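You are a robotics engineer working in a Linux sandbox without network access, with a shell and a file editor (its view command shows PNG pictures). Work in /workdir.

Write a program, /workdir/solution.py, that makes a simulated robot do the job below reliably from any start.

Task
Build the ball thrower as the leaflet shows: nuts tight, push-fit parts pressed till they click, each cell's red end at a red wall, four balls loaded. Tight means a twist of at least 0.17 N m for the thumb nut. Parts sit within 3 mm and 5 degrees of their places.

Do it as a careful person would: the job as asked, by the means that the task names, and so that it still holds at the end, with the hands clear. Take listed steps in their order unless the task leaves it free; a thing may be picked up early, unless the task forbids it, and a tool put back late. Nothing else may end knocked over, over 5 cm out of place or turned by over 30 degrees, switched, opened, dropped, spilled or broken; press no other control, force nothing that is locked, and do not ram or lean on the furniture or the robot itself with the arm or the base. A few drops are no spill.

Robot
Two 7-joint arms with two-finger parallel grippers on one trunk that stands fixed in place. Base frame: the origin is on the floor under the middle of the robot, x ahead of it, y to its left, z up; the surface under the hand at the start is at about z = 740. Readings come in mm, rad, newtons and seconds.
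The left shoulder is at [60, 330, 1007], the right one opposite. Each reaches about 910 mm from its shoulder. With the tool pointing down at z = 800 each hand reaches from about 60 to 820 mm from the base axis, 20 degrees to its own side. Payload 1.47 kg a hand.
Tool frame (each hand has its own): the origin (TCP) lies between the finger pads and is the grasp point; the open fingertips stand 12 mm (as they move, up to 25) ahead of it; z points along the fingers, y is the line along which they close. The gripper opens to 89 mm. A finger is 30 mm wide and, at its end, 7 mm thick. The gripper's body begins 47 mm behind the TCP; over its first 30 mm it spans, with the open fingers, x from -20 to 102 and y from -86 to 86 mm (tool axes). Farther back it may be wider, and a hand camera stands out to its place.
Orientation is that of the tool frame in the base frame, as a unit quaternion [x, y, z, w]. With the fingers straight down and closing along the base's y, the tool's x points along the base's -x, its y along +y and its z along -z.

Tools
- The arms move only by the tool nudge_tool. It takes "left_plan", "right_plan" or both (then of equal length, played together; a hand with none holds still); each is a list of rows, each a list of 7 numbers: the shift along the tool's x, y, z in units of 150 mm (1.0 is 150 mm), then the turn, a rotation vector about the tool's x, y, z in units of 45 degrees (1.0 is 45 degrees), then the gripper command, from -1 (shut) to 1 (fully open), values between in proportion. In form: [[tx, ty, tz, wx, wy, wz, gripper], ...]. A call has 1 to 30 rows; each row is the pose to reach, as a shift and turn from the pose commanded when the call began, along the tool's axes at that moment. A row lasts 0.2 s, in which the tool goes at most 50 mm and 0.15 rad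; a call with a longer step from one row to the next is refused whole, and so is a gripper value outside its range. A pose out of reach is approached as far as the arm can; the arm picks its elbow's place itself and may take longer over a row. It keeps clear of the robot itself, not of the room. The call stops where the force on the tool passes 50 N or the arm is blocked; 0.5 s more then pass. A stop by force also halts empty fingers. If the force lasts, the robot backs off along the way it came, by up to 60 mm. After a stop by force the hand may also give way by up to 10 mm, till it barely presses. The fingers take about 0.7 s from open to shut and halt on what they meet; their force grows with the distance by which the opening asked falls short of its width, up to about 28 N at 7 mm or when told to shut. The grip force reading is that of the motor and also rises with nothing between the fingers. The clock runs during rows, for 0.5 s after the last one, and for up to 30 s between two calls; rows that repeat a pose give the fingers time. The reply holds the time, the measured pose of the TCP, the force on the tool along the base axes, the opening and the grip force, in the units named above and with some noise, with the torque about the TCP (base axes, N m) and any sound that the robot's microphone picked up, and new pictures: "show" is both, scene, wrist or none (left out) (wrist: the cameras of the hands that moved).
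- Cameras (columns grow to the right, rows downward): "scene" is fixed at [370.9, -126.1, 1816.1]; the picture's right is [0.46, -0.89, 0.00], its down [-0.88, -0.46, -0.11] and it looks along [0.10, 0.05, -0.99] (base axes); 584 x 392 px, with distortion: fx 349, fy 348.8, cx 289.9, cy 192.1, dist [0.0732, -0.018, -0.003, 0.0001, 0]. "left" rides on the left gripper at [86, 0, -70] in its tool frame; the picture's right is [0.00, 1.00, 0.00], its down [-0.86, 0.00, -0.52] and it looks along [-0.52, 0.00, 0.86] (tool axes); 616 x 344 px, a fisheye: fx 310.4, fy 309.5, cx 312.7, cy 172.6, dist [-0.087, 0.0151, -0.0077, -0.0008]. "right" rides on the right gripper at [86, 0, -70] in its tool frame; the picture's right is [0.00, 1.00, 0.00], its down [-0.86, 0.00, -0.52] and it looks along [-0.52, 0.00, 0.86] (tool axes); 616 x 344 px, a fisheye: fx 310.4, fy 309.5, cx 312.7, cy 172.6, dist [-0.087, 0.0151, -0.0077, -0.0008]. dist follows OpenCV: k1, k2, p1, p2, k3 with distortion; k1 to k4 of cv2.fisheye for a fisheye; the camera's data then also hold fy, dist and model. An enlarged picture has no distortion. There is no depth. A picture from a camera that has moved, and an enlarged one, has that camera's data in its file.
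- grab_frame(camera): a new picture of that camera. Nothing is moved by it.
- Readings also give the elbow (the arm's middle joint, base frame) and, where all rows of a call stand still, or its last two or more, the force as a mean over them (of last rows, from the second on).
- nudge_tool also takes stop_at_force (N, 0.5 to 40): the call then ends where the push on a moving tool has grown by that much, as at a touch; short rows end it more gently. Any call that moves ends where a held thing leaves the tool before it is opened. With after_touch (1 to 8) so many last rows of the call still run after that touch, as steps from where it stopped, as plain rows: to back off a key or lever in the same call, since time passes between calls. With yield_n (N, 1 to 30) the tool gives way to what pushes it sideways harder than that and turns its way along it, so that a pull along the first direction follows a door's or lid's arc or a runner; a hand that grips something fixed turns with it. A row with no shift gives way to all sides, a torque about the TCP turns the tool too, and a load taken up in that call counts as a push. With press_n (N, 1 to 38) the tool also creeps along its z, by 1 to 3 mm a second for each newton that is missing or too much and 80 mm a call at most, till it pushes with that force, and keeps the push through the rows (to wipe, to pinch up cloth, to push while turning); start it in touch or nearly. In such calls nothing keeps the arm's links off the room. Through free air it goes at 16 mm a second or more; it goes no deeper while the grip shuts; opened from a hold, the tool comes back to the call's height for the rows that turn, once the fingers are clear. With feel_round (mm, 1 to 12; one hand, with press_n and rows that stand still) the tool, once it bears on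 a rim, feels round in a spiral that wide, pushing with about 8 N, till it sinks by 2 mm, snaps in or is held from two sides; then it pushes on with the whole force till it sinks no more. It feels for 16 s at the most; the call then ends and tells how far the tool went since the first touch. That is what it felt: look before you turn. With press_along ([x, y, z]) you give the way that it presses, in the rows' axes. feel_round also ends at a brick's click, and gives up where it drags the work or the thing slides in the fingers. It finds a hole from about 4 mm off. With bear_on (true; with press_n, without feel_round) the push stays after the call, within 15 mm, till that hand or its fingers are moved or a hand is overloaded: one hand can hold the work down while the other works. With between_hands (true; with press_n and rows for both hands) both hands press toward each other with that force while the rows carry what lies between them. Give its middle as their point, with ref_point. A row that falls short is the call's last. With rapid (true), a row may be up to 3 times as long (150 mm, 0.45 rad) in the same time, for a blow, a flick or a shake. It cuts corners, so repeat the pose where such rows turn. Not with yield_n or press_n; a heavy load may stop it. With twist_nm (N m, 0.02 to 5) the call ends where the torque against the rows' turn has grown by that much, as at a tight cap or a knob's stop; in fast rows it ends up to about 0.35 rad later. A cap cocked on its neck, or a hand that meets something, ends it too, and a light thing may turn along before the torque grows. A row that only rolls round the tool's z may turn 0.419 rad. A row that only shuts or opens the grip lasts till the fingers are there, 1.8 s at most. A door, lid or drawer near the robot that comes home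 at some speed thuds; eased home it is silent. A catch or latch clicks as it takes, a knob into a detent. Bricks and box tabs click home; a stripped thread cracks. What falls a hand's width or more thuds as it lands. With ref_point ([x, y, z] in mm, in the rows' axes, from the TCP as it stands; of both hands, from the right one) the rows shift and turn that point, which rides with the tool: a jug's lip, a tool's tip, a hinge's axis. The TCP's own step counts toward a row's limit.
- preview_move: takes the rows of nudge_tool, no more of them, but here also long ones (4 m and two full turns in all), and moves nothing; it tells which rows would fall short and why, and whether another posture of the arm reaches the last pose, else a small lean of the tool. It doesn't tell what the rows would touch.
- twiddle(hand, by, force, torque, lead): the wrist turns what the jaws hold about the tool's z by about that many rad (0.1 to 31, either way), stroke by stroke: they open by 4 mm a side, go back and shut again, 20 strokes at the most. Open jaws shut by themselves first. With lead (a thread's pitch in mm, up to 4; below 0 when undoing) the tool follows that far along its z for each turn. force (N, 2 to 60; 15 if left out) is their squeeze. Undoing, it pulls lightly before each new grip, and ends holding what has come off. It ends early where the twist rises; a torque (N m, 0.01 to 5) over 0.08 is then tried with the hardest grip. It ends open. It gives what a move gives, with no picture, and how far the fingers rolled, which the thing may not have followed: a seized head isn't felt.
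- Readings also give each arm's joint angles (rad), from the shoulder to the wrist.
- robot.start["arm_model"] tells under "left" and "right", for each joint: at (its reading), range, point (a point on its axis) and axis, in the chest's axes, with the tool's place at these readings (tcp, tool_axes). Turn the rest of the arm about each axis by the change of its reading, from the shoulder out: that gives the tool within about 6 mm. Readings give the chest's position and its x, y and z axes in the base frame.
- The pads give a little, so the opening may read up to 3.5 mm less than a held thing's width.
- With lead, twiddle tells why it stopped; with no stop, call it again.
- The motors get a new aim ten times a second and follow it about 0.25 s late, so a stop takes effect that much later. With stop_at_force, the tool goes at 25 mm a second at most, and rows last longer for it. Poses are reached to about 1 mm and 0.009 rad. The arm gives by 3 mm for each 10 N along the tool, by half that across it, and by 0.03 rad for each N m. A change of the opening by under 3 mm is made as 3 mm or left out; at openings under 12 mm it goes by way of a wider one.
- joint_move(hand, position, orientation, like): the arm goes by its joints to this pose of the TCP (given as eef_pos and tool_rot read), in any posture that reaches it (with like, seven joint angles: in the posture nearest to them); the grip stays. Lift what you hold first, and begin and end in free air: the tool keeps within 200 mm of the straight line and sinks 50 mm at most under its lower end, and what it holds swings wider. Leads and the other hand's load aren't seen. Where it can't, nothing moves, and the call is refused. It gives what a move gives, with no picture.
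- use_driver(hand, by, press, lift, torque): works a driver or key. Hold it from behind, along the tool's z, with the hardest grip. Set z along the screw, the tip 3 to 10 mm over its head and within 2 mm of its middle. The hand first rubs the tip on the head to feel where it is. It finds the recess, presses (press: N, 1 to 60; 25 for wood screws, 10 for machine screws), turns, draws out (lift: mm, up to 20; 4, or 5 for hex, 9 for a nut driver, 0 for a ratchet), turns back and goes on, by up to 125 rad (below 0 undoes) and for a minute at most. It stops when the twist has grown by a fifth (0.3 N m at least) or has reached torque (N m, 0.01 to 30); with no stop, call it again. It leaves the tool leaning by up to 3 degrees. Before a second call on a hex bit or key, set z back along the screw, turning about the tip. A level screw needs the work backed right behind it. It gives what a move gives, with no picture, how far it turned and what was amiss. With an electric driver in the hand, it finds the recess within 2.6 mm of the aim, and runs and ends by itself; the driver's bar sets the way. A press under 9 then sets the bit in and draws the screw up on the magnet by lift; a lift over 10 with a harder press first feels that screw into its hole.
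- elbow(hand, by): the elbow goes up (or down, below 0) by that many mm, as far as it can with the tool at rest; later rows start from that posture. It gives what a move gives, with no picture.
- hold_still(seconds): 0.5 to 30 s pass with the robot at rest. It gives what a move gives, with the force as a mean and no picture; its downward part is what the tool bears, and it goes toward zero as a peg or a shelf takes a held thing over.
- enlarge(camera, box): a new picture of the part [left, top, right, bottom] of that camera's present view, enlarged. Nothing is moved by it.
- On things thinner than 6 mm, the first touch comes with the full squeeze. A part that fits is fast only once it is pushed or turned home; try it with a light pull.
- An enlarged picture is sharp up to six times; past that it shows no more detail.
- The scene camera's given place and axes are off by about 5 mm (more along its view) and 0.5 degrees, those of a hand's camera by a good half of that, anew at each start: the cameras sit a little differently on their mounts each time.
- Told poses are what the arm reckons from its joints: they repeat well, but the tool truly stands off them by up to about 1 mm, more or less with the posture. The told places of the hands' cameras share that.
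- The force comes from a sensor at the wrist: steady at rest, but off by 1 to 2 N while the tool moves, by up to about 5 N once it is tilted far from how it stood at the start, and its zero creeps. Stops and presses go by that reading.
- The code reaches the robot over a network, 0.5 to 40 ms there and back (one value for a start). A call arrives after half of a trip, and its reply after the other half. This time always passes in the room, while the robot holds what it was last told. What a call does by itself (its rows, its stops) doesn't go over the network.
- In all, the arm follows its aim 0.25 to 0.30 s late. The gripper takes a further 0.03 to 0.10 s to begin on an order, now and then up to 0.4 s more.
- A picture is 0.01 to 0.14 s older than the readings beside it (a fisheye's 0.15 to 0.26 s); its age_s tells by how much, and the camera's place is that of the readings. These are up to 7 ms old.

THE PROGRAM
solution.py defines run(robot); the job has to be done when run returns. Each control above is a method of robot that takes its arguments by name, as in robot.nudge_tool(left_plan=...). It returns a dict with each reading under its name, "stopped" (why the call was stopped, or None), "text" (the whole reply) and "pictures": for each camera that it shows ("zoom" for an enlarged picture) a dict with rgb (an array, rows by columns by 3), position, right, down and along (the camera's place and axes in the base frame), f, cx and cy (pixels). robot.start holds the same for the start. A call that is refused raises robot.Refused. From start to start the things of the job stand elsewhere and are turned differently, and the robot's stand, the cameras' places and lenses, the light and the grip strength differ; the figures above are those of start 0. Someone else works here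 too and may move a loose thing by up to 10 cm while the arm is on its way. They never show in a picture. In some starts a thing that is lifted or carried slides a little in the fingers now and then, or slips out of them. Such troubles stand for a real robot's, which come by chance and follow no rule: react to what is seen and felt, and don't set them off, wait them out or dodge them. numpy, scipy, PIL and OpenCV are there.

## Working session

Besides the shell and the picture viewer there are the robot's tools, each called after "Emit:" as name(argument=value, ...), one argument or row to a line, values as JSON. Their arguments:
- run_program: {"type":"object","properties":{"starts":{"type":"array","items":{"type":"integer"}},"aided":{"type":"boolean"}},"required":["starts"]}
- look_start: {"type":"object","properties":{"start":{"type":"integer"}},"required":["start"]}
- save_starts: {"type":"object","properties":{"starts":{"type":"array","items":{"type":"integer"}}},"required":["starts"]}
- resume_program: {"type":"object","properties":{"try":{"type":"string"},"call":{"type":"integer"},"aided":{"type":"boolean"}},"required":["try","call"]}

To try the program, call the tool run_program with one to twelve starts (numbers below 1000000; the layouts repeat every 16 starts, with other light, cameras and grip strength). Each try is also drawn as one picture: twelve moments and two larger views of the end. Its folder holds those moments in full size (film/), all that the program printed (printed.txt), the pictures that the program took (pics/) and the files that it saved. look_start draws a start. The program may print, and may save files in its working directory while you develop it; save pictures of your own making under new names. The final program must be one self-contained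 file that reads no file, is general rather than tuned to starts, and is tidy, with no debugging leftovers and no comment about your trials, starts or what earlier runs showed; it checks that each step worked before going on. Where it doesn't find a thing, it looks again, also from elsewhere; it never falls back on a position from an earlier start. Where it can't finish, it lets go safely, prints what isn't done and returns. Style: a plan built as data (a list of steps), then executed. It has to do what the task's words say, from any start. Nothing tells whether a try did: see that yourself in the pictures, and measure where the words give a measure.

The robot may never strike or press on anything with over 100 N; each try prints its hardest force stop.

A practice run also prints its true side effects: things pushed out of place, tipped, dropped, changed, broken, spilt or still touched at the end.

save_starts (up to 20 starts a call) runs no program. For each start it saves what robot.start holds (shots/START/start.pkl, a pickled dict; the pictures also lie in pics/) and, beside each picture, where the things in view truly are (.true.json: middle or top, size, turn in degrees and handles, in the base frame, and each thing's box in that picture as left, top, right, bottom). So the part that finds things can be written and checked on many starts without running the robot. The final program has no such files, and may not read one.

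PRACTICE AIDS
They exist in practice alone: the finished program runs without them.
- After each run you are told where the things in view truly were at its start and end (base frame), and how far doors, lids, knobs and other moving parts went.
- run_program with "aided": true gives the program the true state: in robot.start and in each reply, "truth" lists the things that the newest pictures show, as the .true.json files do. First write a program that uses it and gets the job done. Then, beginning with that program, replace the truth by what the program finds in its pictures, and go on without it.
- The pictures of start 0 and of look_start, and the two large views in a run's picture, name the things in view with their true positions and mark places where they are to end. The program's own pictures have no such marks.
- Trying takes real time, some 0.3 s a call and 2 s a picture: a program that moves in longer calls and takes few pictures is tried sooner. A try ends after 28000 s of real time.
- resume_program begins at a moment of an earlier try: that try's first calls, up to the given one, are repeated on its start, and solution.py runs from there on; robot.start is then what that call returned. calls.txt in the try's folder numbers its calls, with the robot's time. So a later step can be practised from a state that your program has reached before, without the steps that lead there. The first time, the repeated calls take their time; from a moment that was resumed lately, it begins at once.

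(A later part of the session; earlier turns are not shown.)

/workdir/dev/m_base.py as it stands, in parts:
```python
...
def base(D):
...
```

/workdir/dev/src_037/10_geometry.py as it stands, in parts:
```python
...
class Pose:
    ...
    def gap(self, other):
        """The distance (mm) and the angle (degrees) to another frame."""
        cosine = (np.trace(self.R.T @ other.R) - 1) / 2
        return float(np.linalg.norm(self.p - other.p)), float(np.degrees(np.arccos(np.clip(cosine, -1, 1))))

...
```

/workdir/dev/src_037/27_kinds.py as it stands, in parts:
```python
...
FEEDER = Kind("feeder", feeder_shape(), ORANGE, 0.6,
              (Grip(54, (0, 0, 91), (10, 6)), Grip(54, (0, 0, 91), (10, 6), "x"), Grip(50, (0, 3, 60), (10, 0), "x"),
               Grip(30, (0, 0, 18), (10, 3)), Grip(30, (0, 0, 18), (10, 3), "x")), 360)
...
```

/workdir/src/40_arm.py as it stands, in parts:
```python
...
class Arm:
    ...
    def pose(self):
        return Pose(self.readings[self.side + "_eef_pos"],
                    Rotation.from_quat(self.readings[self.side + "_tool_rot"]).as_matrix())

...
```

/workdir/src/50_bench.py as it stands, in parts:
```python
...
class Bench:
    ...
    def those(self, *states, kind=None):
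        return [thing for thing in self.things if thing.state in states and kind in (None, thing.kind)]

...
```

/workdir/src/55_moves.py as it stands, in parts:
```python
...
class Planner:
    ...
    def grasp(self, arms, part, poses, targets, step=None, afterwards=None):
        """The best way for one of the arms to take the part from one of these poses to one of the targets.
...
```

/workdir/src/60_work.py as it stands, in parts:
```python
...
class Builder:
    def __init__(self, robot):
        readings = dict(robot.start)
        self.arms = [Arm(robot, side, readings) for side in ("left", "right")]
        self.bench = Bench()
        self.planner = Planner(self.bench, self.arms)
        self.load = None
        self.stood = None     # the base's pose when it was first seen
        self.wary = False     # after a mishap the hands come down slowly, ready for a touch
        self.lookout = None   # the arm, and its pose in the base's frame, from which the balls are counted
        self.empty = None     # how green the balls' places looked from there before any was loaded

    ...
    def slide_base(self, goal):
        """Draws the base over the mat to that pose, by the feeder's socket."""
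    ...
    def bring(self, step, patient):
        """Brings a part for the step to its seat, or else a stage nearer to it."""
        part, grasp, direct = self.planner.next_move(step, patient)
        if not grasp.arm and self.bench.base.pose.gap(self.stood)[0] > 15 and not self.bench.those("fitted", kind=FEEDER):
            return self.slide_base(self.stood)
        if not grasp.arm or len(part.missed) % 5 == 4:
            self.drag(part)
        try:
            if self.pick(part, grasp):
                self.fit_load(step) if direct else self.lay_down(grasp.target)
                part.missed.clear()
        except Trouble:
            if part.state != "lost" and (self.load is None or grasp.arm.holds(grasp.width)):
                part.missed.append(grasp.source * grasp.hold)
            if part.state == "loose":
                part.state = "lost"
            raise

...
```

```bash
cd /workdir && export OMP_NUM_THREADS=1 && python3 - <<'E'
p='src/60_work.py'; s=open(p).read()
old='''        if not grasp.arm and self.bench.base.pose.gap(self.stood)[0] > 15 and not self.bench.those("fitted", kind=FEEDER):
            return self.slide_base(self.stood)
'''
new='''        if not grasp.arm and self.bench.base.pose.gap(self.stood)[0] > 15:
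            goal, self.stood = self.stood, None
            return self.slide_base(goal)
'''
assert old in s; s=s.replace(old,new)
old='''the base's pose when it was first seen'''
s=s.replace(old,"where the base stood before anything pushed it")
open(p,'w').write(s)
E
grep -l "t29.py" dev/*.py; cat dev/t30.py; time python3 dev/t29.py 0 5 13 15
```

```text
dev/t29.py
dev/t30.py
dev/t31.py
dev/t32.py
dev/t34.py
exec(open('/workdir/dev/t29.py').read())
for s in map(int,sys.argv[1:]):
    b=world(s); be=b.bench; P=b.planner
    for step in PLAN[:15]:
        part=be.those('loose',kind=step.kind)[0]; part.state,part.step='fitted',step; part.pose=be.base.pose*step.seat
    step=PLAN[15]; part=be.those('loose',kind=TUBE)[0]; seat=be.base.pose*step.handover
    print(s,'base',be.base.pose.p,be.base.pose.heading,'tube',part.pose.p)
    d=P.grasp(b.arms,part,[part.pose],[seat],step); print('direct',d.arm and (d.arm.side,d.cost,d.lean))
    spots=be.free_spots(part); print([tuple(be.base.pose.inverse()(p)[:2].round()) for p in spots])
    places=[resting(TUBE.shape,np.eye(3),p,748) for p in spots]
    for a in b.arms:
        g=P.grasp([a],part,places,[seat],step)
        if g.arm:
            print(a.side,g.cost,g.lean,be.base.pose.inverse()(g.source.p),np.array([P.ease(part,p,g) for p in places]))
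        g=P.grasp([a],part,[part.pose],places)
        if g.arm: print(' first leg',a.side,g.cost,g.lean,be.base.pose.inverse()(g.target.p))
0 mot:L3.5 mot:L3.8 spa:L2.9 spa:R3.3 pla:R4.0 nut:L2.8 nut:L3.3 fly:R3.5 fly:R3.3 cel:R6.4/10,10 cel:R4.5 boa:R4.6 kno:R3.7 ser:R3.4 fee:L4.2 tub:L4.3 bal:L3.8 bal:L3.9 bal:L4.1 bal:L4.1 max 1.5s
5 mot:L3.4 mot:L3.6 spa:L2.8 spa:L3.1 pla:L4.0 nut:L2.9 nut:L3.2 fly:R5.4 fly:R5.4/10,10 cel:L6.8/10,10 cel:L7.0/10,10 boa:R5.6 kno:R4.5 ser:L4.2 fee:L3.7 tub:L3.8 bal:L3.9 bal:L3.9 bal:L4.1 bal:L4.1 max 0.7s
13 mot:L4.2 mot:L4.4 spa:L3.6 spa:L3.9 pla:R5.1 nut:L3.7 nut:L4.0 fly:R5.8/10,10 fly:R6.0/10,10 cel:R20.6/30,30>0@-202,-28+L7.5/10,10 cel:R17.9/30,30>0@-202,-28+L5.9 boa:R5.6 kno:R4.6 ser:L7.5/20,20 fee:L7.2/10,10 tub:L15.6/30,30>0@-202,-20+L5.2/10,10 bal:L6.6/10,10 bal:L6.6/10,10 bal:L8.5/20,20 bal:L8.6/20,20 max 2.9s
15 mot:L3.6 mot:L3.8 spa:L3.0 spa:L3.3 pla:R4.4 nut:L3.0 nut:L3.3 fly:R3.7 fly:R3.5 cel:R6.7/10,10 cel:R4.8 boa:R4.9 kno:R3.8 ser:R3.7 fee:L4.1 tub:L5.2/10,10 bal:L4.0 bal:L4.0 bal:L4.2 bal:L4.3 max 1.4s
real	0m25.218s
user	0m24.975s
sys	0m0.192s
```

```bash
cd /workdir; ls; ls src dev | head -150; cmp solution.py dev/solution_037.py && echo same; df -h /workdir | tail -1; free -m
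```

```text
build.sh
dev
pics
runs
shots
solution.py
src
start0
dev:
D_ball.pk
D_base.pk
D_base2.pk
D_board.pk
D_cell.pk
D_feeder.pk
D_knob.pk
D_motor.pk
D_nut.pk
D_plate.pk
D_servo.pk
D_spacer.pk
D_tube.pk
D_wheel.pk
colours.py
core.py
dl.sh
endsheet.py
final_views.py
he_l.pk
leaf.py
lg.sh
lib0.py
loc.py
m_base.py
m_base2.py
m_base3.py
m_fing.py
m_parts.py
measure.py
mkresume.py
old_edges.py
ortho.py
reach.py
sh.py
solution_037.py
src_021
src_025
src_026
src_027
src_029
src_031
src_035
src_036
src_037
src_old
t1.py
t10.py
t11.py
t12.py
t13.py
t14.py
t15.py
t16.py
t17.py
t18.py
t19.py
t2.py
t20.py
t21.py
t22.py
t23.py
t24.py
t25.py
t26.py
t27.py
t28.py
t29.py
t3.py
t30.py
t31.py
t32.py
t33.py
t34.py
t35.py
t36.py
t37.py
t38.py
t39.py
t4.py
t40.py
t5.py
t6.py
t7.py
t8.py
tri.py
verify.py
viz.py
x1.py
x2.py
x3.py
x4.py
x5.py
x6.py
x_ball.py
x_blob.py
x_common.py
x_drop.py
x_elbow.py
x_log.py
x_roll.py
x_run.py

src:
00_head.py
10_geometry.py
20_shape.py
25_parts.py
27_kinds.py
30_view.py
32_fit.py
34_find.py
40_arm.py
50_bench.py
55_moves.py
60_work.py
same
/dev/vda        252G  7.2G   75G   9% /
               total        used        free      shared  buff/cache   available
Mem:            3984         352        3509          13         370        3632
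Swap:              0           0           0
```

```bash
cd /workdir; diff -ru dev/src_037 src | head -400
```

```text
diff -ru dev/src_037/40_arm.py src/40_arm.py
--- dev/src_037/40_arm.py	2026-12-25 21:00:20.430336262 +0000
+++ src/40_arm.py	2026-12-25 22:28:27.043982259 +0000
@@ -77,8 +77,12 @@
         off, askew = pose.gap(self.pose)
         return off < 6 and askew < 3
 
+    @property
+    def empty(self):
+        return self.width < self.opening + 2
+
     def holds(self, width):
-        return max(0.7 * width, self.opening + 2) < self.width < width + 3
+        return not self.empty and 0.7 * width < self.width < width + 3
 
     def posture(self, tool):
         """The wrist's wind (0 to 360), bend and distance from the shoulder, and how far the elbow is behind that."""
diff -ru dev/src_037/50_bench.py src/50_bench.py
--- dev/src_037/50_bench.py	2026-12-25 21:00:20.430380812 +0000
+++ src/50_bench.py	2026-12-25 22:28:27.043017967 +0000
@@ -170,7 +170,7 @@
         near, far = (fit(view, thrower, self.base.pose, (doubt, doubt, 2, 0.2, 0.2, doubt / 3), others, 2 * doubt)
                      for doubt in (2, 7))
         seen, support = far if far[1] > max(near[1] + 0.02, 0.27) else near
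-        if support < 0.21:
+        if support < 0.24 + 0.015 * np.linalg.norm((seen.p - self.base.pose.p)[:2]):
             self.base.state = "lost"
             raise Trouble("the base is not where it was")
         sight = seen(focus) - view.camera.p
diff -ru dev/src_037/55_moves.py src/55_moves.py
--- dev/src_037/55_moves.py	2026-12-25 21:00:20.430435322 +0000
+++ src/55_moves.py	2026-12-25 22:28:27.047690664 +0000
@@ -17,6 +17,18 @@
     return Pose(np.c_[way.p[:, :2], (way.p[:, 2] + lift - slope * apart).max(1)], way.R)
 
 
+def low_wrist(tools):
+    """The middle of the arm's wrist at these poses of the tool, should it hang as low as it can."""
+    along = tools.R[..., 2]
+    return tools.p - 247 * along + 76 * unit(along * along[..., 2:] - Z)
+
+
+def undersides(way, opening, thinned):
+    """Points of the hand, and under the wrist, at each pose of a way."""
+    ring = [(0, 0, -55), *(turn(Z, yaw) @ (45, 0, -40) for yaw in range(0, 360, 60))]
+    return np.hstack([way.each(hand_shape(round(opening)).points[::thinned]), low_wrist(way)[:, None] + ring])
+
+
 @functools.lru_cache(maxsize=None)
 def holds(kind, count):
     """The ways to hold a part by its first grips: the tool's poses in its frame, their widths and their costs."""
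@@ -67,6 +79,8 @@
         bench, hands = self.bench, [tool(hand_shape(round(opening)).points) for opening in openings]
         if held and clearance(np.vstack([hands[-1][::2] + rise * Z for rise in (7, 15, 30, 50)]), [held], 1) < 0.5:
             return np.inf
+        if clearance(low_wrist(tool)[None], solids, 60) < 60:
+            return np.inf
         points = np.vstack(hands)
         near_leaflet = max(0, bench.into_leaflet(points[::5]).max())
         points = points[points[:, 2] < bench.level + 250]
@@ -190,6 +204,14 @@
         tools = Pose.stack([Pose(top + finger_reach(0) * Z, down(yaw)) for yaw in range(0, 360, 15)])
         return *self.stand(tools, 0, solids, costs=2 - 2 * abs(tools.R[..., 0] @ unit(shift))), shift
 
+    def bare_place(self, part, grasp, held):
+        """The tool's pose in which the held part would rest on the bare mat near by, or else where it came from."""
+        arm, turns = grasp.arm, ((grasp.arm.aim * held).R, grasp.source.R)
+        places = [resting(part.kind.shape, R, spot, self.bench.level) for R in turns for spot in self.bench.free_spots(part, R)]
+        tools = Pose.stack([grasp.source, *places]) * held.inverse()
+        costs = np.r_[20, np.linalg.norm(tools.p[1:] - arm.aim.p, axis=-1) / 60]
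+        return self.stand(tools, grasp.width + 8, self.bench.solids(), [arm], costs)[1]
+
     def stand(self, tools, opening, solids, arms=None, costs=0.0):
         """The best arm and the best of the poses for a hand to stand at."""
         arms = arms or self.arms
@@ -222,7 +244,7 @@
     def route(self, arm, goal):
         """Corners of an empty hand's way to the goal. It gives the loose things a wide berth: they may have been moved."""
         way = in_steps([arm.aim, *arm.sweep(arm.aim, goal)], 25, 15)
-        hand = way.each(hand_shape(round(arm.opening)).points[::5])
+        hand = undersides(way, arm.opening, 5)
         lift = (self.bench.skyline(28, 124)(hand) + 17 - hand[..., 2]).max(1)
         arch = arched(way, np.maximum(lift, 0), 0.5)
         return [arch[0], *arch, arch[-1], goal]
@@ -242,7 +264,7 @@
                        *(Pose(place, goal.R) for place in places[turning + 2:])]
             way = in_steps([a for a, b in zip(corners, corners[1:]) if max(a.gap(b)) > 0.01] + [goal], 17, 8)
             load = way.each(held(spread_over(shape.points, 600 // thinned)))
-            body = np.hstack([load, way.each(hand_shape(round(arm.width)).points[::3 * thinned])])
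+            body = np.hstack([load, undersides(way, arm.width, 3 * thinned)])
             lift, covered = (skyline(body) + 12 - body[..., 2]).max(1), skyline(load).max(1) > bench.level + 9
             lift[[0, -1]] = np.maximum(lift[[0, -1]], (17, 0))
             for k in np.flatnonzero(covered[:-1] & covered[1:])[::-1]:
diff -ru dev/src_037/60_work.py src/60_work.py
--- dev/src_037/60_work.py	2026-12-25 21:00:20.429929772 +0000
+++ src/60_work.py	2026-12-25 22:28:53.819628947 +0000
@@ -27,6 +27,7 @@
         self.bench = Bench()
         self.planner = Planner(self.bench, self.arms)
         self.load = None
+        self.stood = None     # where the base stood before anything pushed it
         self.wary = False     # after a mishap the hands come down slowly, ready for a touch
         self.lookout = None   # the arm, and its pose in the base's frame, from which the balls are counted
         self.empty = None     # how green the balls' places looked from there before any was loaded
@@ -191,6 +192,22 @@
         part.state = "lost"
         raise Trouble(f"the {part.kind.name} could not be gripped where it lay")
 
+    def slide_base(self, goal):
+        """Draws the base over the mat to that pose, by the feeder's socket."""
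+        base, width = self.bench.base, 37
+        point = base.pose((0, 6, DECK + 2)) + finger_reach(width) * Z
+        tools = Pose.stack([Pose(point, down(base.pose.heading + yaw)) for yaw in range(0, 360, 90)])
+        arm, tool = self.planner.stand(tools, width + 10, self.bench.solids())
+        self.travel(arm, tool.raised(25), width + 10)
+        if not arm.creep(tool):
+            arm.grip(0)
+            if arm.holds(width):
+                arm.creep(goal * base.pose.inverse() * arm.pose, force=10)
+                self.bench.set_base(goal.p, goal.heading)
+            arm.grip(width + 10)
+        arm.move(arm.aim.raised(35), pace=15, rest=2)
+        base.state = "lost"
+
     def check_load(self, view):
         """Measures how the part sits in the fingers; it may have slid since it was gripped."""
         load, arm = self.load, self.load.grasp.arm
@@ -215,6 +232,16 @@
         arm.creep(target.raised(12) * load.pose.inverse(), target.raised(-6) * load.pose.inverse(), force=3)
         self.release()
 
+    def shed(self):
+        """Sets the load down on the bare mat by feel alone: it may hang well below where it was gripped."""
+        load, arm = self.load, self.load.grasp.arm
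+        hanging = arm.aim.inverse() * (arm.aim * load.pose).raised(-35)
+        tool = self.planner.bare_place(load.part, load.grasp, load.pose)
+        arm.go(*self.planner.carry(arm, tool.raised(50), load.part.kind.shape, hanging), pace=18, rest=2)
+        arm.creep(tool.raised(-6), force=3)
+        self.release()
+        load.part.state = "lost"
+
     # ---- fitting parts
 
     def look_at_seat(self, arm, part, step):
@@ -402,22 +429,26 @@
     # ---- the plan
 
     def let_go(self):
-        """Puts back what is still in a hand, and lifts the hands clear."""
+        """Puts down what is still in a hand, and lifts the hands clear. A spacer would topple off its peg."""
         load = self.load
         if load:
             arm = load.grasp.arm
             try:
-                if arm.holds(load.grasp.width):
+                if arm.holds(load.grasp.width) and load.part.kind is not SPACER:
                     self.lay_down(load.grasp.source)
+                elif not arm.empty:
+                    self.shed()
             finally:
-                if self.load and not arm.holds(load.grasp.width):
+                if self.load and arm.empty:
                     load.part.state, load.part.pose, self.load = "lost", arm.pose * load.pose, None
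+                if not self.load:
+                    self.bench.base.state = "lost"
         for arm in self.arms:
             if arm.aim.p[2] < self.bench.level + 150:
                 arm.move(arm.aim.raised(35), pace=15)
 
     def recover(self):
-        """After a mishap: frees the hand, and looks for what has gone round where it was last."""
+        """After a mishap: frees the hand, and looks for what has gone or may have been pushed round where it was last."""
         self.let_go()
         for thing in self.bench.those("lost"):
             if thing.pose:
@@ -429,6 +460,9 @@
     def bring(self, step, patient):
         """Brings a part for the step to its seat, or else a stage nearer to it."""
         part, grasp, direct = self.planner.next_move(step, patient)
+        if not grasp.arm and self.bench.base.pose.gap(self.stood)[0] > 15:
+            goal, self.stood = self.stood, None
+            return self.slide_base(goal)
         if not grasp.arm or len(part.missed) % 5 == 4:
             self.drag(part)
         try:
@@ -445,6 +479,7 @@
     def advance(self, step, patient):
         """Does the next thing that the step needs."""
         self.find(BASE)
+        self.stood = self.stood or self.bench.base.pose
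         for arm in self.arms[::-1]:
             if arm.level is None:
                 self.gauge(arm)
```

```bash
cd /workdir; cat src/60_work.py
```

```text
# ---------------------------------------------------------------- the work

@dataclass
class Load:
    """A part in a hand."""
    part: Thing
    grasp: Grasp
    pose: Pose            # in the tool's frame
    support: float = 0    # the share of its edges that showed when it was gripped

    @property
    def shape(self):
        """The part's shape as it looks in the fingers."""
        kind, share = self.part.kind, (self.grasp.arm.width + 0.7) / self.grasp.width
        return Squashed(kind.shape, self.pose.R[1], share) if kind in (WHEEL, BALL) else kind.shape

    @property
    def spin(self):
        """How far (degrees) it may turn about the tool's z; the feeder is held by its round collar."""
        return 3.5 if self.part.kind is FEEDER else 0.45


class Builder:
    def __init__(self, robot):
        readings = dict(robot.start)
        self.arms = [Arm(robot, side, readings) for side in ("left", "right")]
        self.bench = Bench()
        self.planner = Planner(self.bench, self.arms)
        self.load = None
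        self.stood = None     # where the base stood before anything pushed it
        self.wary = False     # after a mishap the hands come down slowly, ready for a touch
        self.lookout = None   # the arm, and its pose in the base's frame, from which the balls are counted
        self.empty = None     # how green the balls' places looked from there before any was loaded

    # ---- moving about

    def withdraw(self, arm):
        """Takes a hand to its gate, and sets the elbow upright."""
        if not arm.is_at(arm.rest) and (arm.aim.p[2] < arm.gate.p[2] - 40 or self.bench.those("fitted")):
            arm.move(*self.planner.route(arm, arm.gate))
        arm.swing(arm.gate)

    def park(self, arm):
        if not arm.is_at(arm.rest):
            self.withdraw(arm)
            arm.swing(arm.rest)

    def travel(self, arm, goal, opening=None):
        """Takes a hand to the goal, with the other one out of its way; with no opening given it carries the load."""
        self.park(self.arms[arm.sign > 0])
        if opening is None:
            arm.go(*self.planner.carry(arm, goal, self.load.part.kind.shape, self.load.pose), pace=18, rest=2)
            if not arm.holds(self.load.grasp.width):
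                raise Trouble("it has slipped in the fingers")
        else:
            if arm.is_at(arm.rest) or abs(arm.angles[2]) > 0.45:
                self.withdraw(arm)
            arm.opening = min(opening, FULL_OPENING)
            way = self.planner.route(arm, goal)
            if self.wary and way[-2].gap(goal)[0] > 3:
                arm.go(*way[:-1])
                arm.go(goal, pace=5, stop_at_force=6)
            else:
                arm.go(*way, rest=2)

    # ---- looking about

    def look_round(self, arm, tumbled):
        view = arm.look()
        if not arm.calibrated and arm.opening == FULL_OPENING:
            arm.calibrate(view)
        self.bench.note_mat(view)
        self.bench.forget_gone(view, arm.fingers)
        self.bench.discover(arm, view, tumbled)

    def search(self, places, tumbled, enough):
        """Looks at one place after another, each a point and the distance to see it from, till enough() is true."""
        eyes = []
        for point, distance in places:
            if enough():
                return
            try:
                arm, tool = self.planner.viewpoint(point, distance, [eye for at, eye in eyes if np.allclose(at, point)])
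                eyes.append((point, tool(CAMERA.p)))
                self.travel(arm, tool, FULL_OPENING)
            except Trouble:
                continue
            self.look_round(arm, tumbled)

    def mat_points(self, xs, ys):
        return [self.bench.mat([*(self.bench.mat_size / 2 * (x, y)), 0]) for y in ys for x in xs]

    def survey(self):
        """Finds the mat, and on it the base and all the parts."""
        bench = self.bench
        for arm in self.arms:
            arm.calibrate(arm.lens)
            bench.note_mat(arm.lens)
            self.withdraw(arm)
            bench.note_mat(arm.look())
        if bench.mat is None:
            raise DeadEnd("the mat is nowhere to be seen")
        places = [(point, 340) for point in self.mat_points((0, -0.6, 0.6), (0,))]
        places += [(point, 270) for point in self.mat_points((0.6, 0, -0.6), (-0.5, 0.5))]
        self.search(places, False, lambda: not bench.missing())

    def gauge(self, arm):
        """Touches the base between the motors' cups, which tells the mat's height, and sets the arm's camera right by it."""
        bench, spot, reach = self.bench, np.array([0, -50, DECK]), finger_reach(0) - 0.6
        tools = Pose.stack([Pose(bench.base.pose(spot) + (reach + 8) * Z, down(yaw)) for yaw in range(0, 360, 15)])
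        _, tool = self.planner.stand(tools, 0, bench.solids(), [arm])
        self.travel(arm, tool.raised(25), 0)
        view = arm.look_at(bench.base.corners())
        bench.measure_base(view, spot, [arm.fingers])
        touched = arm.creep(tool, tool.raised(-16), force=3)
        level = arm.pose.p[2] - reach - DECK
        arm.go(tool.raised(25), pace=15)
        if not touched or level > bench.level + 7:
            bench.base.state = "lost"
            raise Trouble("the fingertips did not meet the base's top")
        bench.set_level(level)
        shift = bench.measure_base(view, spot, [(hand_shape(0, False), tool.raised(25))])
        arm.mount, arm.level = view.told.inverse() * view.camera.shifted(shift), level
        bench.set_level(np.mean([each.level for each in self.arms if each.level]))

    def find(self, kind):
        """Makes sure that a loose thing of that kind is known: else looks all over the mat and round it."""
        def found():
            return self.bench.those("loose", kind=kind)

        places = [(point, 300) for point in self.mat_points((0, -0.6, 0.6), (0,)) * 2]
        places += [(point, 230) for point in self.mat_points((0.9, 0.45, 0, -0.45, -0.9), (-0.6, 0.6))]
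        places += [(point, 280) for point in self.mat_points((1.3, 0.5, -0.5, -1.3), (-1.4,)) + self.mat_points((-1.3, 1.3), (0.5,))]
        self.search(places, True, found)
        if not found():
            raise DeadEnd(f"no {kind.name} is to be seen")

    # ---- taking and leaving parts

    def locate(self, arm, part):
        """Measures a loose part from where the hand is."""
        bench, others = self.bench, [arm.fingers, *self.bench.solids(part)]
        view = arm.look_at(part.corners(10))
        seen = bench.measure(view, part.kind, part.pose, others)
        if not seen.sure:
            seen = bench.identify(view, part.kind, part.pose, rests(part.kind), others)
        if not seen.likely:
            part.state = "lost"
            raise Trouble(f"the {part.kind.name} is not where it was")
        part.pose, part.flat = part.kind.nearest(seen.pose, part.pose), seen.flat

    def pick(self, part, grasp):
        """Grips the part, unless it turns out to lie so differently that the grasp has to be chosen anew."""
        arm, kind, openings = grasp.arm, part.kind, (grasp.width, grasp.opening)
        tool, part.pose = grasp.source * grasp.hold, grasp.source
        lowest = tool(hand_shape(round(openings[1])).points)[:, 2].min()
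        self.travel(arm, tool.raised(part.pose(kind.shape.points)[:, 2].max() + 15 - lowest), openings[1])
        self.look_round(arm, False)
        if part.state == "lost":
            raise Trouble(f"the {kind.name} is not where it was")
        if part.pose.gap(grasp.source)[0] > 20:
            return False
        self.locate(arm, part)
        tool = part.pose * grasp.hold
        moved, turned = part.pose.gap(grasp.source)
        if moved > 6 or turned > 8 or self.planner.crowding(tool, openings, self.bench.obstacles(part)) == np.inf:
            return False
        arm.creep(tool.raised(arm.pose.p[2] - tool.p[2] - 5), tool, pace=5, force=6)
        if arm.pose.gap(tool)[0] > 3:
            raise Trouble(f"the fingers met something on their way to the {kind.name}")
        arm.grip(kind.shut)
        if not arm.holds(grasp.width):
            arm.grip(openings[1])
            raise Trouble(f"the fingers did not close on the {kind.name}")
        held = arm.pose.inverse() * part.pose
        held.p[1] = (held * grasp.hold).inverse()(held.p)[1]
        part.state, part.home, self.load = "held", False, Load(part, grasp, held)
        loose = 0.05 if part.flat else 1
        pose, self.load.support = fit(arm.look_at(part.corners(10)), self.load.shape, arm.pose * held,
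                                      (1.5, 1.5, loose, loose, loose, self.load.spin), [arm.fingers, *self.bench.solids()])
        self.load.pose = arm.pose.inverse() * pose
        return True

    def drag(self, part):
        """Draws a part that cannot be gripped where it lies a little way aside, with the fingertips on its top."""
        arm, tool, shift = self.planner.drag(part)
        part.missed.append(tool.raised(100))
        self.travel(arm, tool.raised(20), 0)
        if arm.creep(tool.raised(5), tool.raised(-5), pace=2, force=3):
            arm.creep(arm.pose.shifted(shift), force=6)
        arm.move(arm.aim.raised(35), pace=15, rest=2)
        part.state = "lost"
        raise Trouble(f"the {part.kind.name} could not be gripped where it lay")

    def slide_base(self, goal):
        """Draws the base over the mat to that pose, by the feeder's socket."""
        base, width = self.bench.base, 37
        point = base.pose((0, 6, DECK + 2)) + finger_reach(width) * Z
        tools = Pose.stack([Pose(point, down(base.pose.heading + yaw)) for yaw in range(0, 360, 90)])
        arm, tool = self.planner.stand(tools, width + 10, self.bench.solids())
        self.travel(arm, tool.raised(25), width + 10)
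        if not arm.creep(tool):
            arm.grip(0)
            if arm.holds(width):
                arm.creep(goal * base.pose.inverse() * arm.pose, force=10)
                self.bench.set_base(goal.p, goal.heading)
            arm.grip(width + 10)
        arm.move(arm.aim.raised(35), pace=15, rest=2)
        base.state = "lost"

    def check_load(self, view):
        """Measures how the part sits in the fingers; it may have slid since it was gripped."""
        load, arm = self.load, self.load.grasp.arm
        guess, others = arm.pose * load.pose, [arm.fingers, *self.bench.solids()]
        pose, support = fit(view, load.shape, guess, (1.5, 1, 0.05, 0.3, 0.05, load.spin), others, axes=arm.pose.R)
        if pose.gap(guess)[0] > 0.6 or support < 0.8 * load.support:
            slid, better = fit(view, load.shape, guess, (3, 1, 4, 0.5, 5, load.spin), others, 8, arm.pose.R)
            pose = slid if better > support + 0.03 else pose
        load.part.pose, load.pose = pose, arm.pose.inverse() * pose

    def release(self):
        """Opens the fingers and lifts them clear."""
        load, arm = self.load, self.load.grasp.arm
        arm.grip(load.grasp.width + 8)
        load.part.state, load.part.pose, self.load = "loose", arm.pose * load.pose, None
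        arm.move(arm.aim.raised(35), pace=15, rest=2)

    def lay_down(self, target):
        load, arm = self.load, self.load.grasp.arm
        self.travel(arm, target.raised(20) * load.pose.inverse())
        self.check_load(arm.look_at((arm.pose * load.pose)(load.part.kind.shape.corners(15))))
        arm.creep(target.raised(12) * load.pose.inverse(), target.raised(-6) * load.pose.inverse(), force=3)
        self.release()

    def shed(self):
        """Sets the load down on the bare mat by feel alone: it may hang well below where it was gripped."""
        load, arm = self.load, self.load.grasp.arm
        hanging = arm.aim.inverse() * (arm.aim * load.pose).raised(-35)
        tool = self.planner.bare_place(load.part, load.grasp, load.pose)
        arm.go(*self.planner.carry(arm, tool.raised(50), load.part.kind.shape, hanging), pace=18, rest=2)
        arm.creep(tool.raised(-6), force=3)
        self.release()
        load.part.state = "lost"

    # ---- fitting parts

    def look_at_seat(self, arm, part, step):
        """A picture of the part and of the base round its seat, in which the base is measured anew."""
        around = self.bench.base.pose(np.add(step.place, 50 * np.array([X, Y, -X, -Y])) * (1, 1, 0) + DECK * Z)
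        view = arm.look_at(np.vstack([part.corners(10), around]))
        self.bench.measure_base(view, np.array(step.place), [arm.fingers, part.solid], part)
        return view

    def tuck_in(self, arm, step, seat, goal):
        """Sets one end of a cell in first and slides it to its wall, so that the other end clears the other wall."""
        def tilted(along, back, height=step.entry - 5):
            return goal.changed(np.r_[height * Z - back * along, np.cross(Z, along) * np.radians(9)], seat.p + 32 * along - 5 * Z)

        along = min((seat.R[:, 2], -seat.R[:, 2]), key=lambda along: arm.strain(tilted(along, 0)))
        arm.creep(tilted(along, 3, step.entry + 3))
        arm.creep(tilted(along, 3), force=3)
        arm.creep(tilted(along, -4), pace=0.5, force=2)
        goal = goal.shifted(((arm.pose.p - tilted(along, 0).p) @ along - 0.4) * along)
        arm.creep(goal.raised(step.entry - 5), pace=1)
        return goal

    def insert(self, arm, step, seat, feel):
        """Lowers the held part into its seat, feeling that far round if it stands on a rim. Tells whether it went in."""
        goal = seat * self.load.pose.inverse()

        def height():
            return arm.pose.p[2] - goal.p[2]

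        def outside():
            if not (arm.clicked or arm.holds(self.load.grasp.width)):
                raise Trouble("it has slipped in the fingers")
            return height() > step.inside and not arm.clicked

        if step.kind is CELL:
            goal = self.tuck_in(arm, step, seat, goal)
            arm.creep(goal.raised(-2), pace=2)
        elif not arm.creep(goal.raised(step.entry + 6), goal.raised(step.entry + 3)):
            arm.creep(goal.raised(step.entry + 1.5), goal.raised(-2), pace=3 if step.entry > 20 else 2)
        if height() > step.entry + 3:
            return False
        while outside():
            before = height()
            arm.press(7)
            if height() > before - 1:
                break
            if outside():
                arm.creep(arm.pose.raised(-2 - height()))
        if outside():
            arm.press(22 if step.finish == "push" else 10, feel)
        if step.finish == "push" and not outside() and not arm.clicked:
            arm.press(22)
        went_in = not outside()
        arm.press(1)
        return went_in

    def fit_load(self, step):
        """Carries the held part to its seat, sets it in and lets go."""
        load, arm, part = self.load, self.load.grasp.arm, self.load.part
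        for feel in (2, 3.5, 5):
            seat = part.kind.nearest(self.bench.base.pose * step.handover, load.grasp.target)
            self.travel(arm, seat.raised(step.entry + 9) * load.pose.inverse())
            part.pose = arm.pose * load.pose
            self.check_load(self.look_at_seat(arm, part, step))
            seat, arm.clicked = part.kind.nearest(self.bench.base.pose * step.handover, part.pose), False
            if step.fall:
                return self.drop_in(step, seat)
            if self.insert(arm, step, seat, feel):
                break
            arm.go(arm.pose.raised(step.entry + 9 - (arm.pose * load.pose).p[2] + seat.p[2]), pace=5)
        else:
            self.bench.base.state = "lost"
            raise Trouble("it would not go in")
        self.release()
        part.home = arm.clicked or step.finish == "rest"
        self.inspect(arm, part, step)

    def inspect(self, arm, part, step):
        """Checks that the part is in its seat, if need be from other sides. Returns its height over its place."""
        bench, kind, eyes = self.bench, part.kind, []
        guess = bench.base.pose.inverse() * kind.nearest(bench.base.pose * step.seat, part.pose)
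        guess = guess.raised(np.clip(bench.misfit(part, step)[1], 0, step.inside))
        for _ in range(3):
            if eyes:
                arm, tool = self.planner.viewpoint(part.middle, 170, eyes)
                self.travel(arm, tool, FULL_OPENING)
            view, others = self.look_at_seat(arm, part, step), [arm.fingers, *bench.solids(part)]
            eyes.append(view.camera.p)
            pose, support = fit(view, kind.shape, bench.base.pose * guess, (0.5, 0.5, 3, 1, 1, 1), others, 6)
            seen = Sighting(kind, pose, False, support, *agreement(view, kind.shape, pose, others))
            if seen.likely:
                part.state, part.pose, part.flat = "loose", pose, False
                if bench.seated(step) is part:
                    return bench.misfit(part, step)[1]
        part.state, part.home = "loose" if seen.likely else "lost", False
        raise Trouble("it is not in its seat")

    def press_home(self, part):
        """Presses a part that sits in its seat with the fingertips, till it clicks or sinks no more."""
        arm, tool = self.planner.fingertips(part)
        self.travel(arm, tool.raised(25), part.step.top[2])
        self.inspect(arm, part, part.step)
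        _, tool = self.planner.fingertips(part, [arm])
        self.travel(arm, tool.raised(8), part.step.top[2])
        arm.clicked = False
        if not arm.creep(tool.raised(4), tool.raised(-5), pace=2):
            raise Trouble("the fingertips did not meet it")
        for force in (30, 37):
            if not arm.clicked:
                arm.press(force)
        arm.press(1)
        arm.move(arm.aim.raised(35), pace=15, rest=2)
        if not arm.clicked:
            print(f"{part.step.name}: no click was heard, so its height has to tell")
        part.home = self.inspect(arm, part, part.step) < (3 if arm.clicked else 1.5)

    def screw_home(self, part):
        """Turns a nut down its stud stroke by stroke, and then till it is tight."""
        grip, step = NUT.grips[0], part.step

        def gripping(yaw):
            return Pose(part.pose(grip.point) + (finger_reach(grip.width) - 5) * Z, down(yaw))

        arm, tool = self.planner.stand(Pose.stack([gripping(yaw) for yaw in range(0, 360, 15)]), grip.width + 9,
                                       self.bench.solids(part))
        self.travel(arm, tool.raised(20), grip.width + 9)
        for _ in range(16):
            arm.roll(arm.roll_room()[0])
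            arm.play([arm.aim] * 2)
            tool = arm.pose
            height = self.inspect(arm, part, step)
            if arm.pose.gap(tool)[0] > 5:
                return
            arm.creep(gripping(lean_and_yaw(tool.R)[1]), pace=5, force=6)
            arm.grip(0)
            if not arm.holds(grip.width):
                arm.grip(grip.width + 9)
                raise Trouble("the fingers did not close on it")
            stroke = arm.roll_room()[1]
            if arm.roll(stroke, sink=stroke / (2 * np.pi) + 0.5 * (height > 5.5), twist_nm=0.25)["stopped"]:
                arm.play([arm.aim] * 3)
                for _ in range(8):
                    if -arm.twist < TIGHT and arm.roll_room()[1] > 0:
                        arm.roll(0.08, pace=0.03)
            twist = -arm.twist
            arm.grip(grip.width + 9)
            if twist >= TIGHT:
                print(f"{step.name}: tightened with {twist:.2f} N m")
                arm.move(arm.aim.raised(30), pace=15, rest=2)
                part.home = self.inspect(arm, part, step) < 2
                return
        raise Trouble("it does not come tight")

    # ---- loading the balls

    def look_at_tube(self):
        """How green each ball's place looks from the front."""
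        bench, base = self.bench, self.bench.base.pose
        if self.lookout is None:
            arm, tool = self.planner.viewpoint(base((0, 6, 135)), 220, along=base.R @ (0, 0.77, -0.64))
            self.lookout = arm, base.inverse() * tool
        arm, tool = self.lookout
        self.travel(arm, base * tool, FULL_OPENING)
        view, others = arm.look(), [arm.fingers, *bench.solids(*bench.those("fitted", kind=BALL))]
        return {step: greenness(view, base(step.place), others) for step in PLAN if step.fall}

    def count_balls(self):
        """Takes a lost ball as loaded for each of the places that has turned greener since it was empty."""
        for step, green in self.look_at_tube().items():
            lost = self.bench.those("lost", kind=BALL)
            if lost and green > self.empty[step] + 0.09 and not self.done(step):
                ball = lost[0]
                ball.state, ball.pose, ball.step, ball.home = "fitted", self.bench.base.pose * step.seat, step, True

    def drop_in(self, step, handover):
        """Lets the held ball fall into the funnel."""
        ball = self.load.part
        self.load.grasp.arm.creep(handover * self.load.pose.inverse())
        self.release()
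        ball.state = "lost"
        self.count_balls()
        if not self.done(step):
            raise Trouble("it is not to be seen in the thrower")

    # ---- the plan

    def let_go(self):
        """Puts down what is still in a hand, and lifts the hands clear. A spacer would topple off its peg."""
        load = self.load
        if load:
            arm = load.grasp.arm
            try:
                if arm.holds(load.grasp.width) and load.part.kind is not SPACER:
                    self.lay_down(load.grasp.source)
                elif not arm.empty:
                    self.shed()
            finally:
                if self.load and arm.empty:
                    load.part.state, load.part.pose, self.load = "lost", arm.pose * load.pose, None
                if not self.load:
                    self.bench.base.state = "lost"
        for arm in self.arms:
            if arm.aim.p[2] < self.bench.level + 150:
                arm.move(arm.aim.raised(35), pace=15)

    def recover(self):
        """After a mishap: frees the hand, and looks for what has gone or may have been pushed round where it was last."""
        self.let_go()
        for thing in self.bench.those("lost"):
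            if thing.pose:
                spot = np.r_[thing.middle[:2], self.bench.level]
                self.search([(spot, 250), (spot, 320)], True, lambda: thing.kind not in self.bench.missing())
        if self.empty and BALL in self.bench.missing():
            self.count_balls()

    def bring(self, step, patient):
        """Brings a part for the step to its seat, or else a stage nearer to it."""
        part, grasp, direct = self.planner.next_move(step, patient)
        if not grasp.arm and self.bench.base.pose.gap(self.stood)[0] > 15:
            goal, self.stood = self.stood, None
            return self.slide_base(goal)
        if not grasp.arm or len(part.missed) % 5 == 4:
            self.drag(part)
        try:
            if self.pick(part, grasp):
                self.fit_load(step) if direct else self.lay_down(grasp.target)
                part.missed.clear()
        except Trouble:
            if part.state != "lost" and (self.load is None or grasp.arm.holds(grasp.width)):
                part.missed.append(grasp.source * grasp.hold)
            if part.state == "loose":
                part.state = "lost"
            raise

    def advance(self, step, patient):
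        """Does the next thing that the step needs."""
        self.find(BASE)
        self.stood = self.stood or self.bench.base.pose
        for arm in self.arms[::-1]:
            if arm.level is None:
                self.gauge(arm)
        if step.fall and self.empty is None:
            self.empty = self.look_at_tube()
        part = self.bench.seated(step)
        if part is None:
            self.find(step.kind)
            self.bring(step, patient)
        elif step.finish == "screw":
            self.screw_home(part)
        elif step.top:
            self.press_home(part)
        else:
            part.home = True

    def done(self, step):
        return any(part.step is step and part.home for part in self.bench.those("fitted"))

    def carry_out(self, step):
        mishap = self.wary = False
        for attempt in range(24):
            try:
                if mishap:
                    self.recover()
                if self.done(step):
                    break
                mishap = False
                self.advance(step, patient=attempt % 8 < 6)
            except Trouble as trouble:
                print(f"{step.name}: {trouble}")
                mishap = self.wary = True
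        if not self.done(step):
            raise DeadEnd(f"giving up on the {step.name}")
        print(f"{step.name}: done")
        part = self.bench.seated(step)
        part.pose = part.kind.nearest(self.bench.base.pose * step.seat, part.pose)

    def build(self, plan):
        try:
            self.survey()
            for step in plan:
                self.carry_out(step)
        except (Trouble, DeadEnd) as trouble:
            print(trouble)
        for tidy in (self.let_go, *(functools.partial(self.park, arm) for arm in self.arms)):
            try:
                tidy()
            except Trouble as trouble:
                print(trouble)
        undone = [step.name for step in plan if not self.done(step)]
        print("Not done: " + ", ".join(undone) if undone else "The thrower is built and loaded.")


def run(robot):
    Builder(robot).build(PLAN)
```

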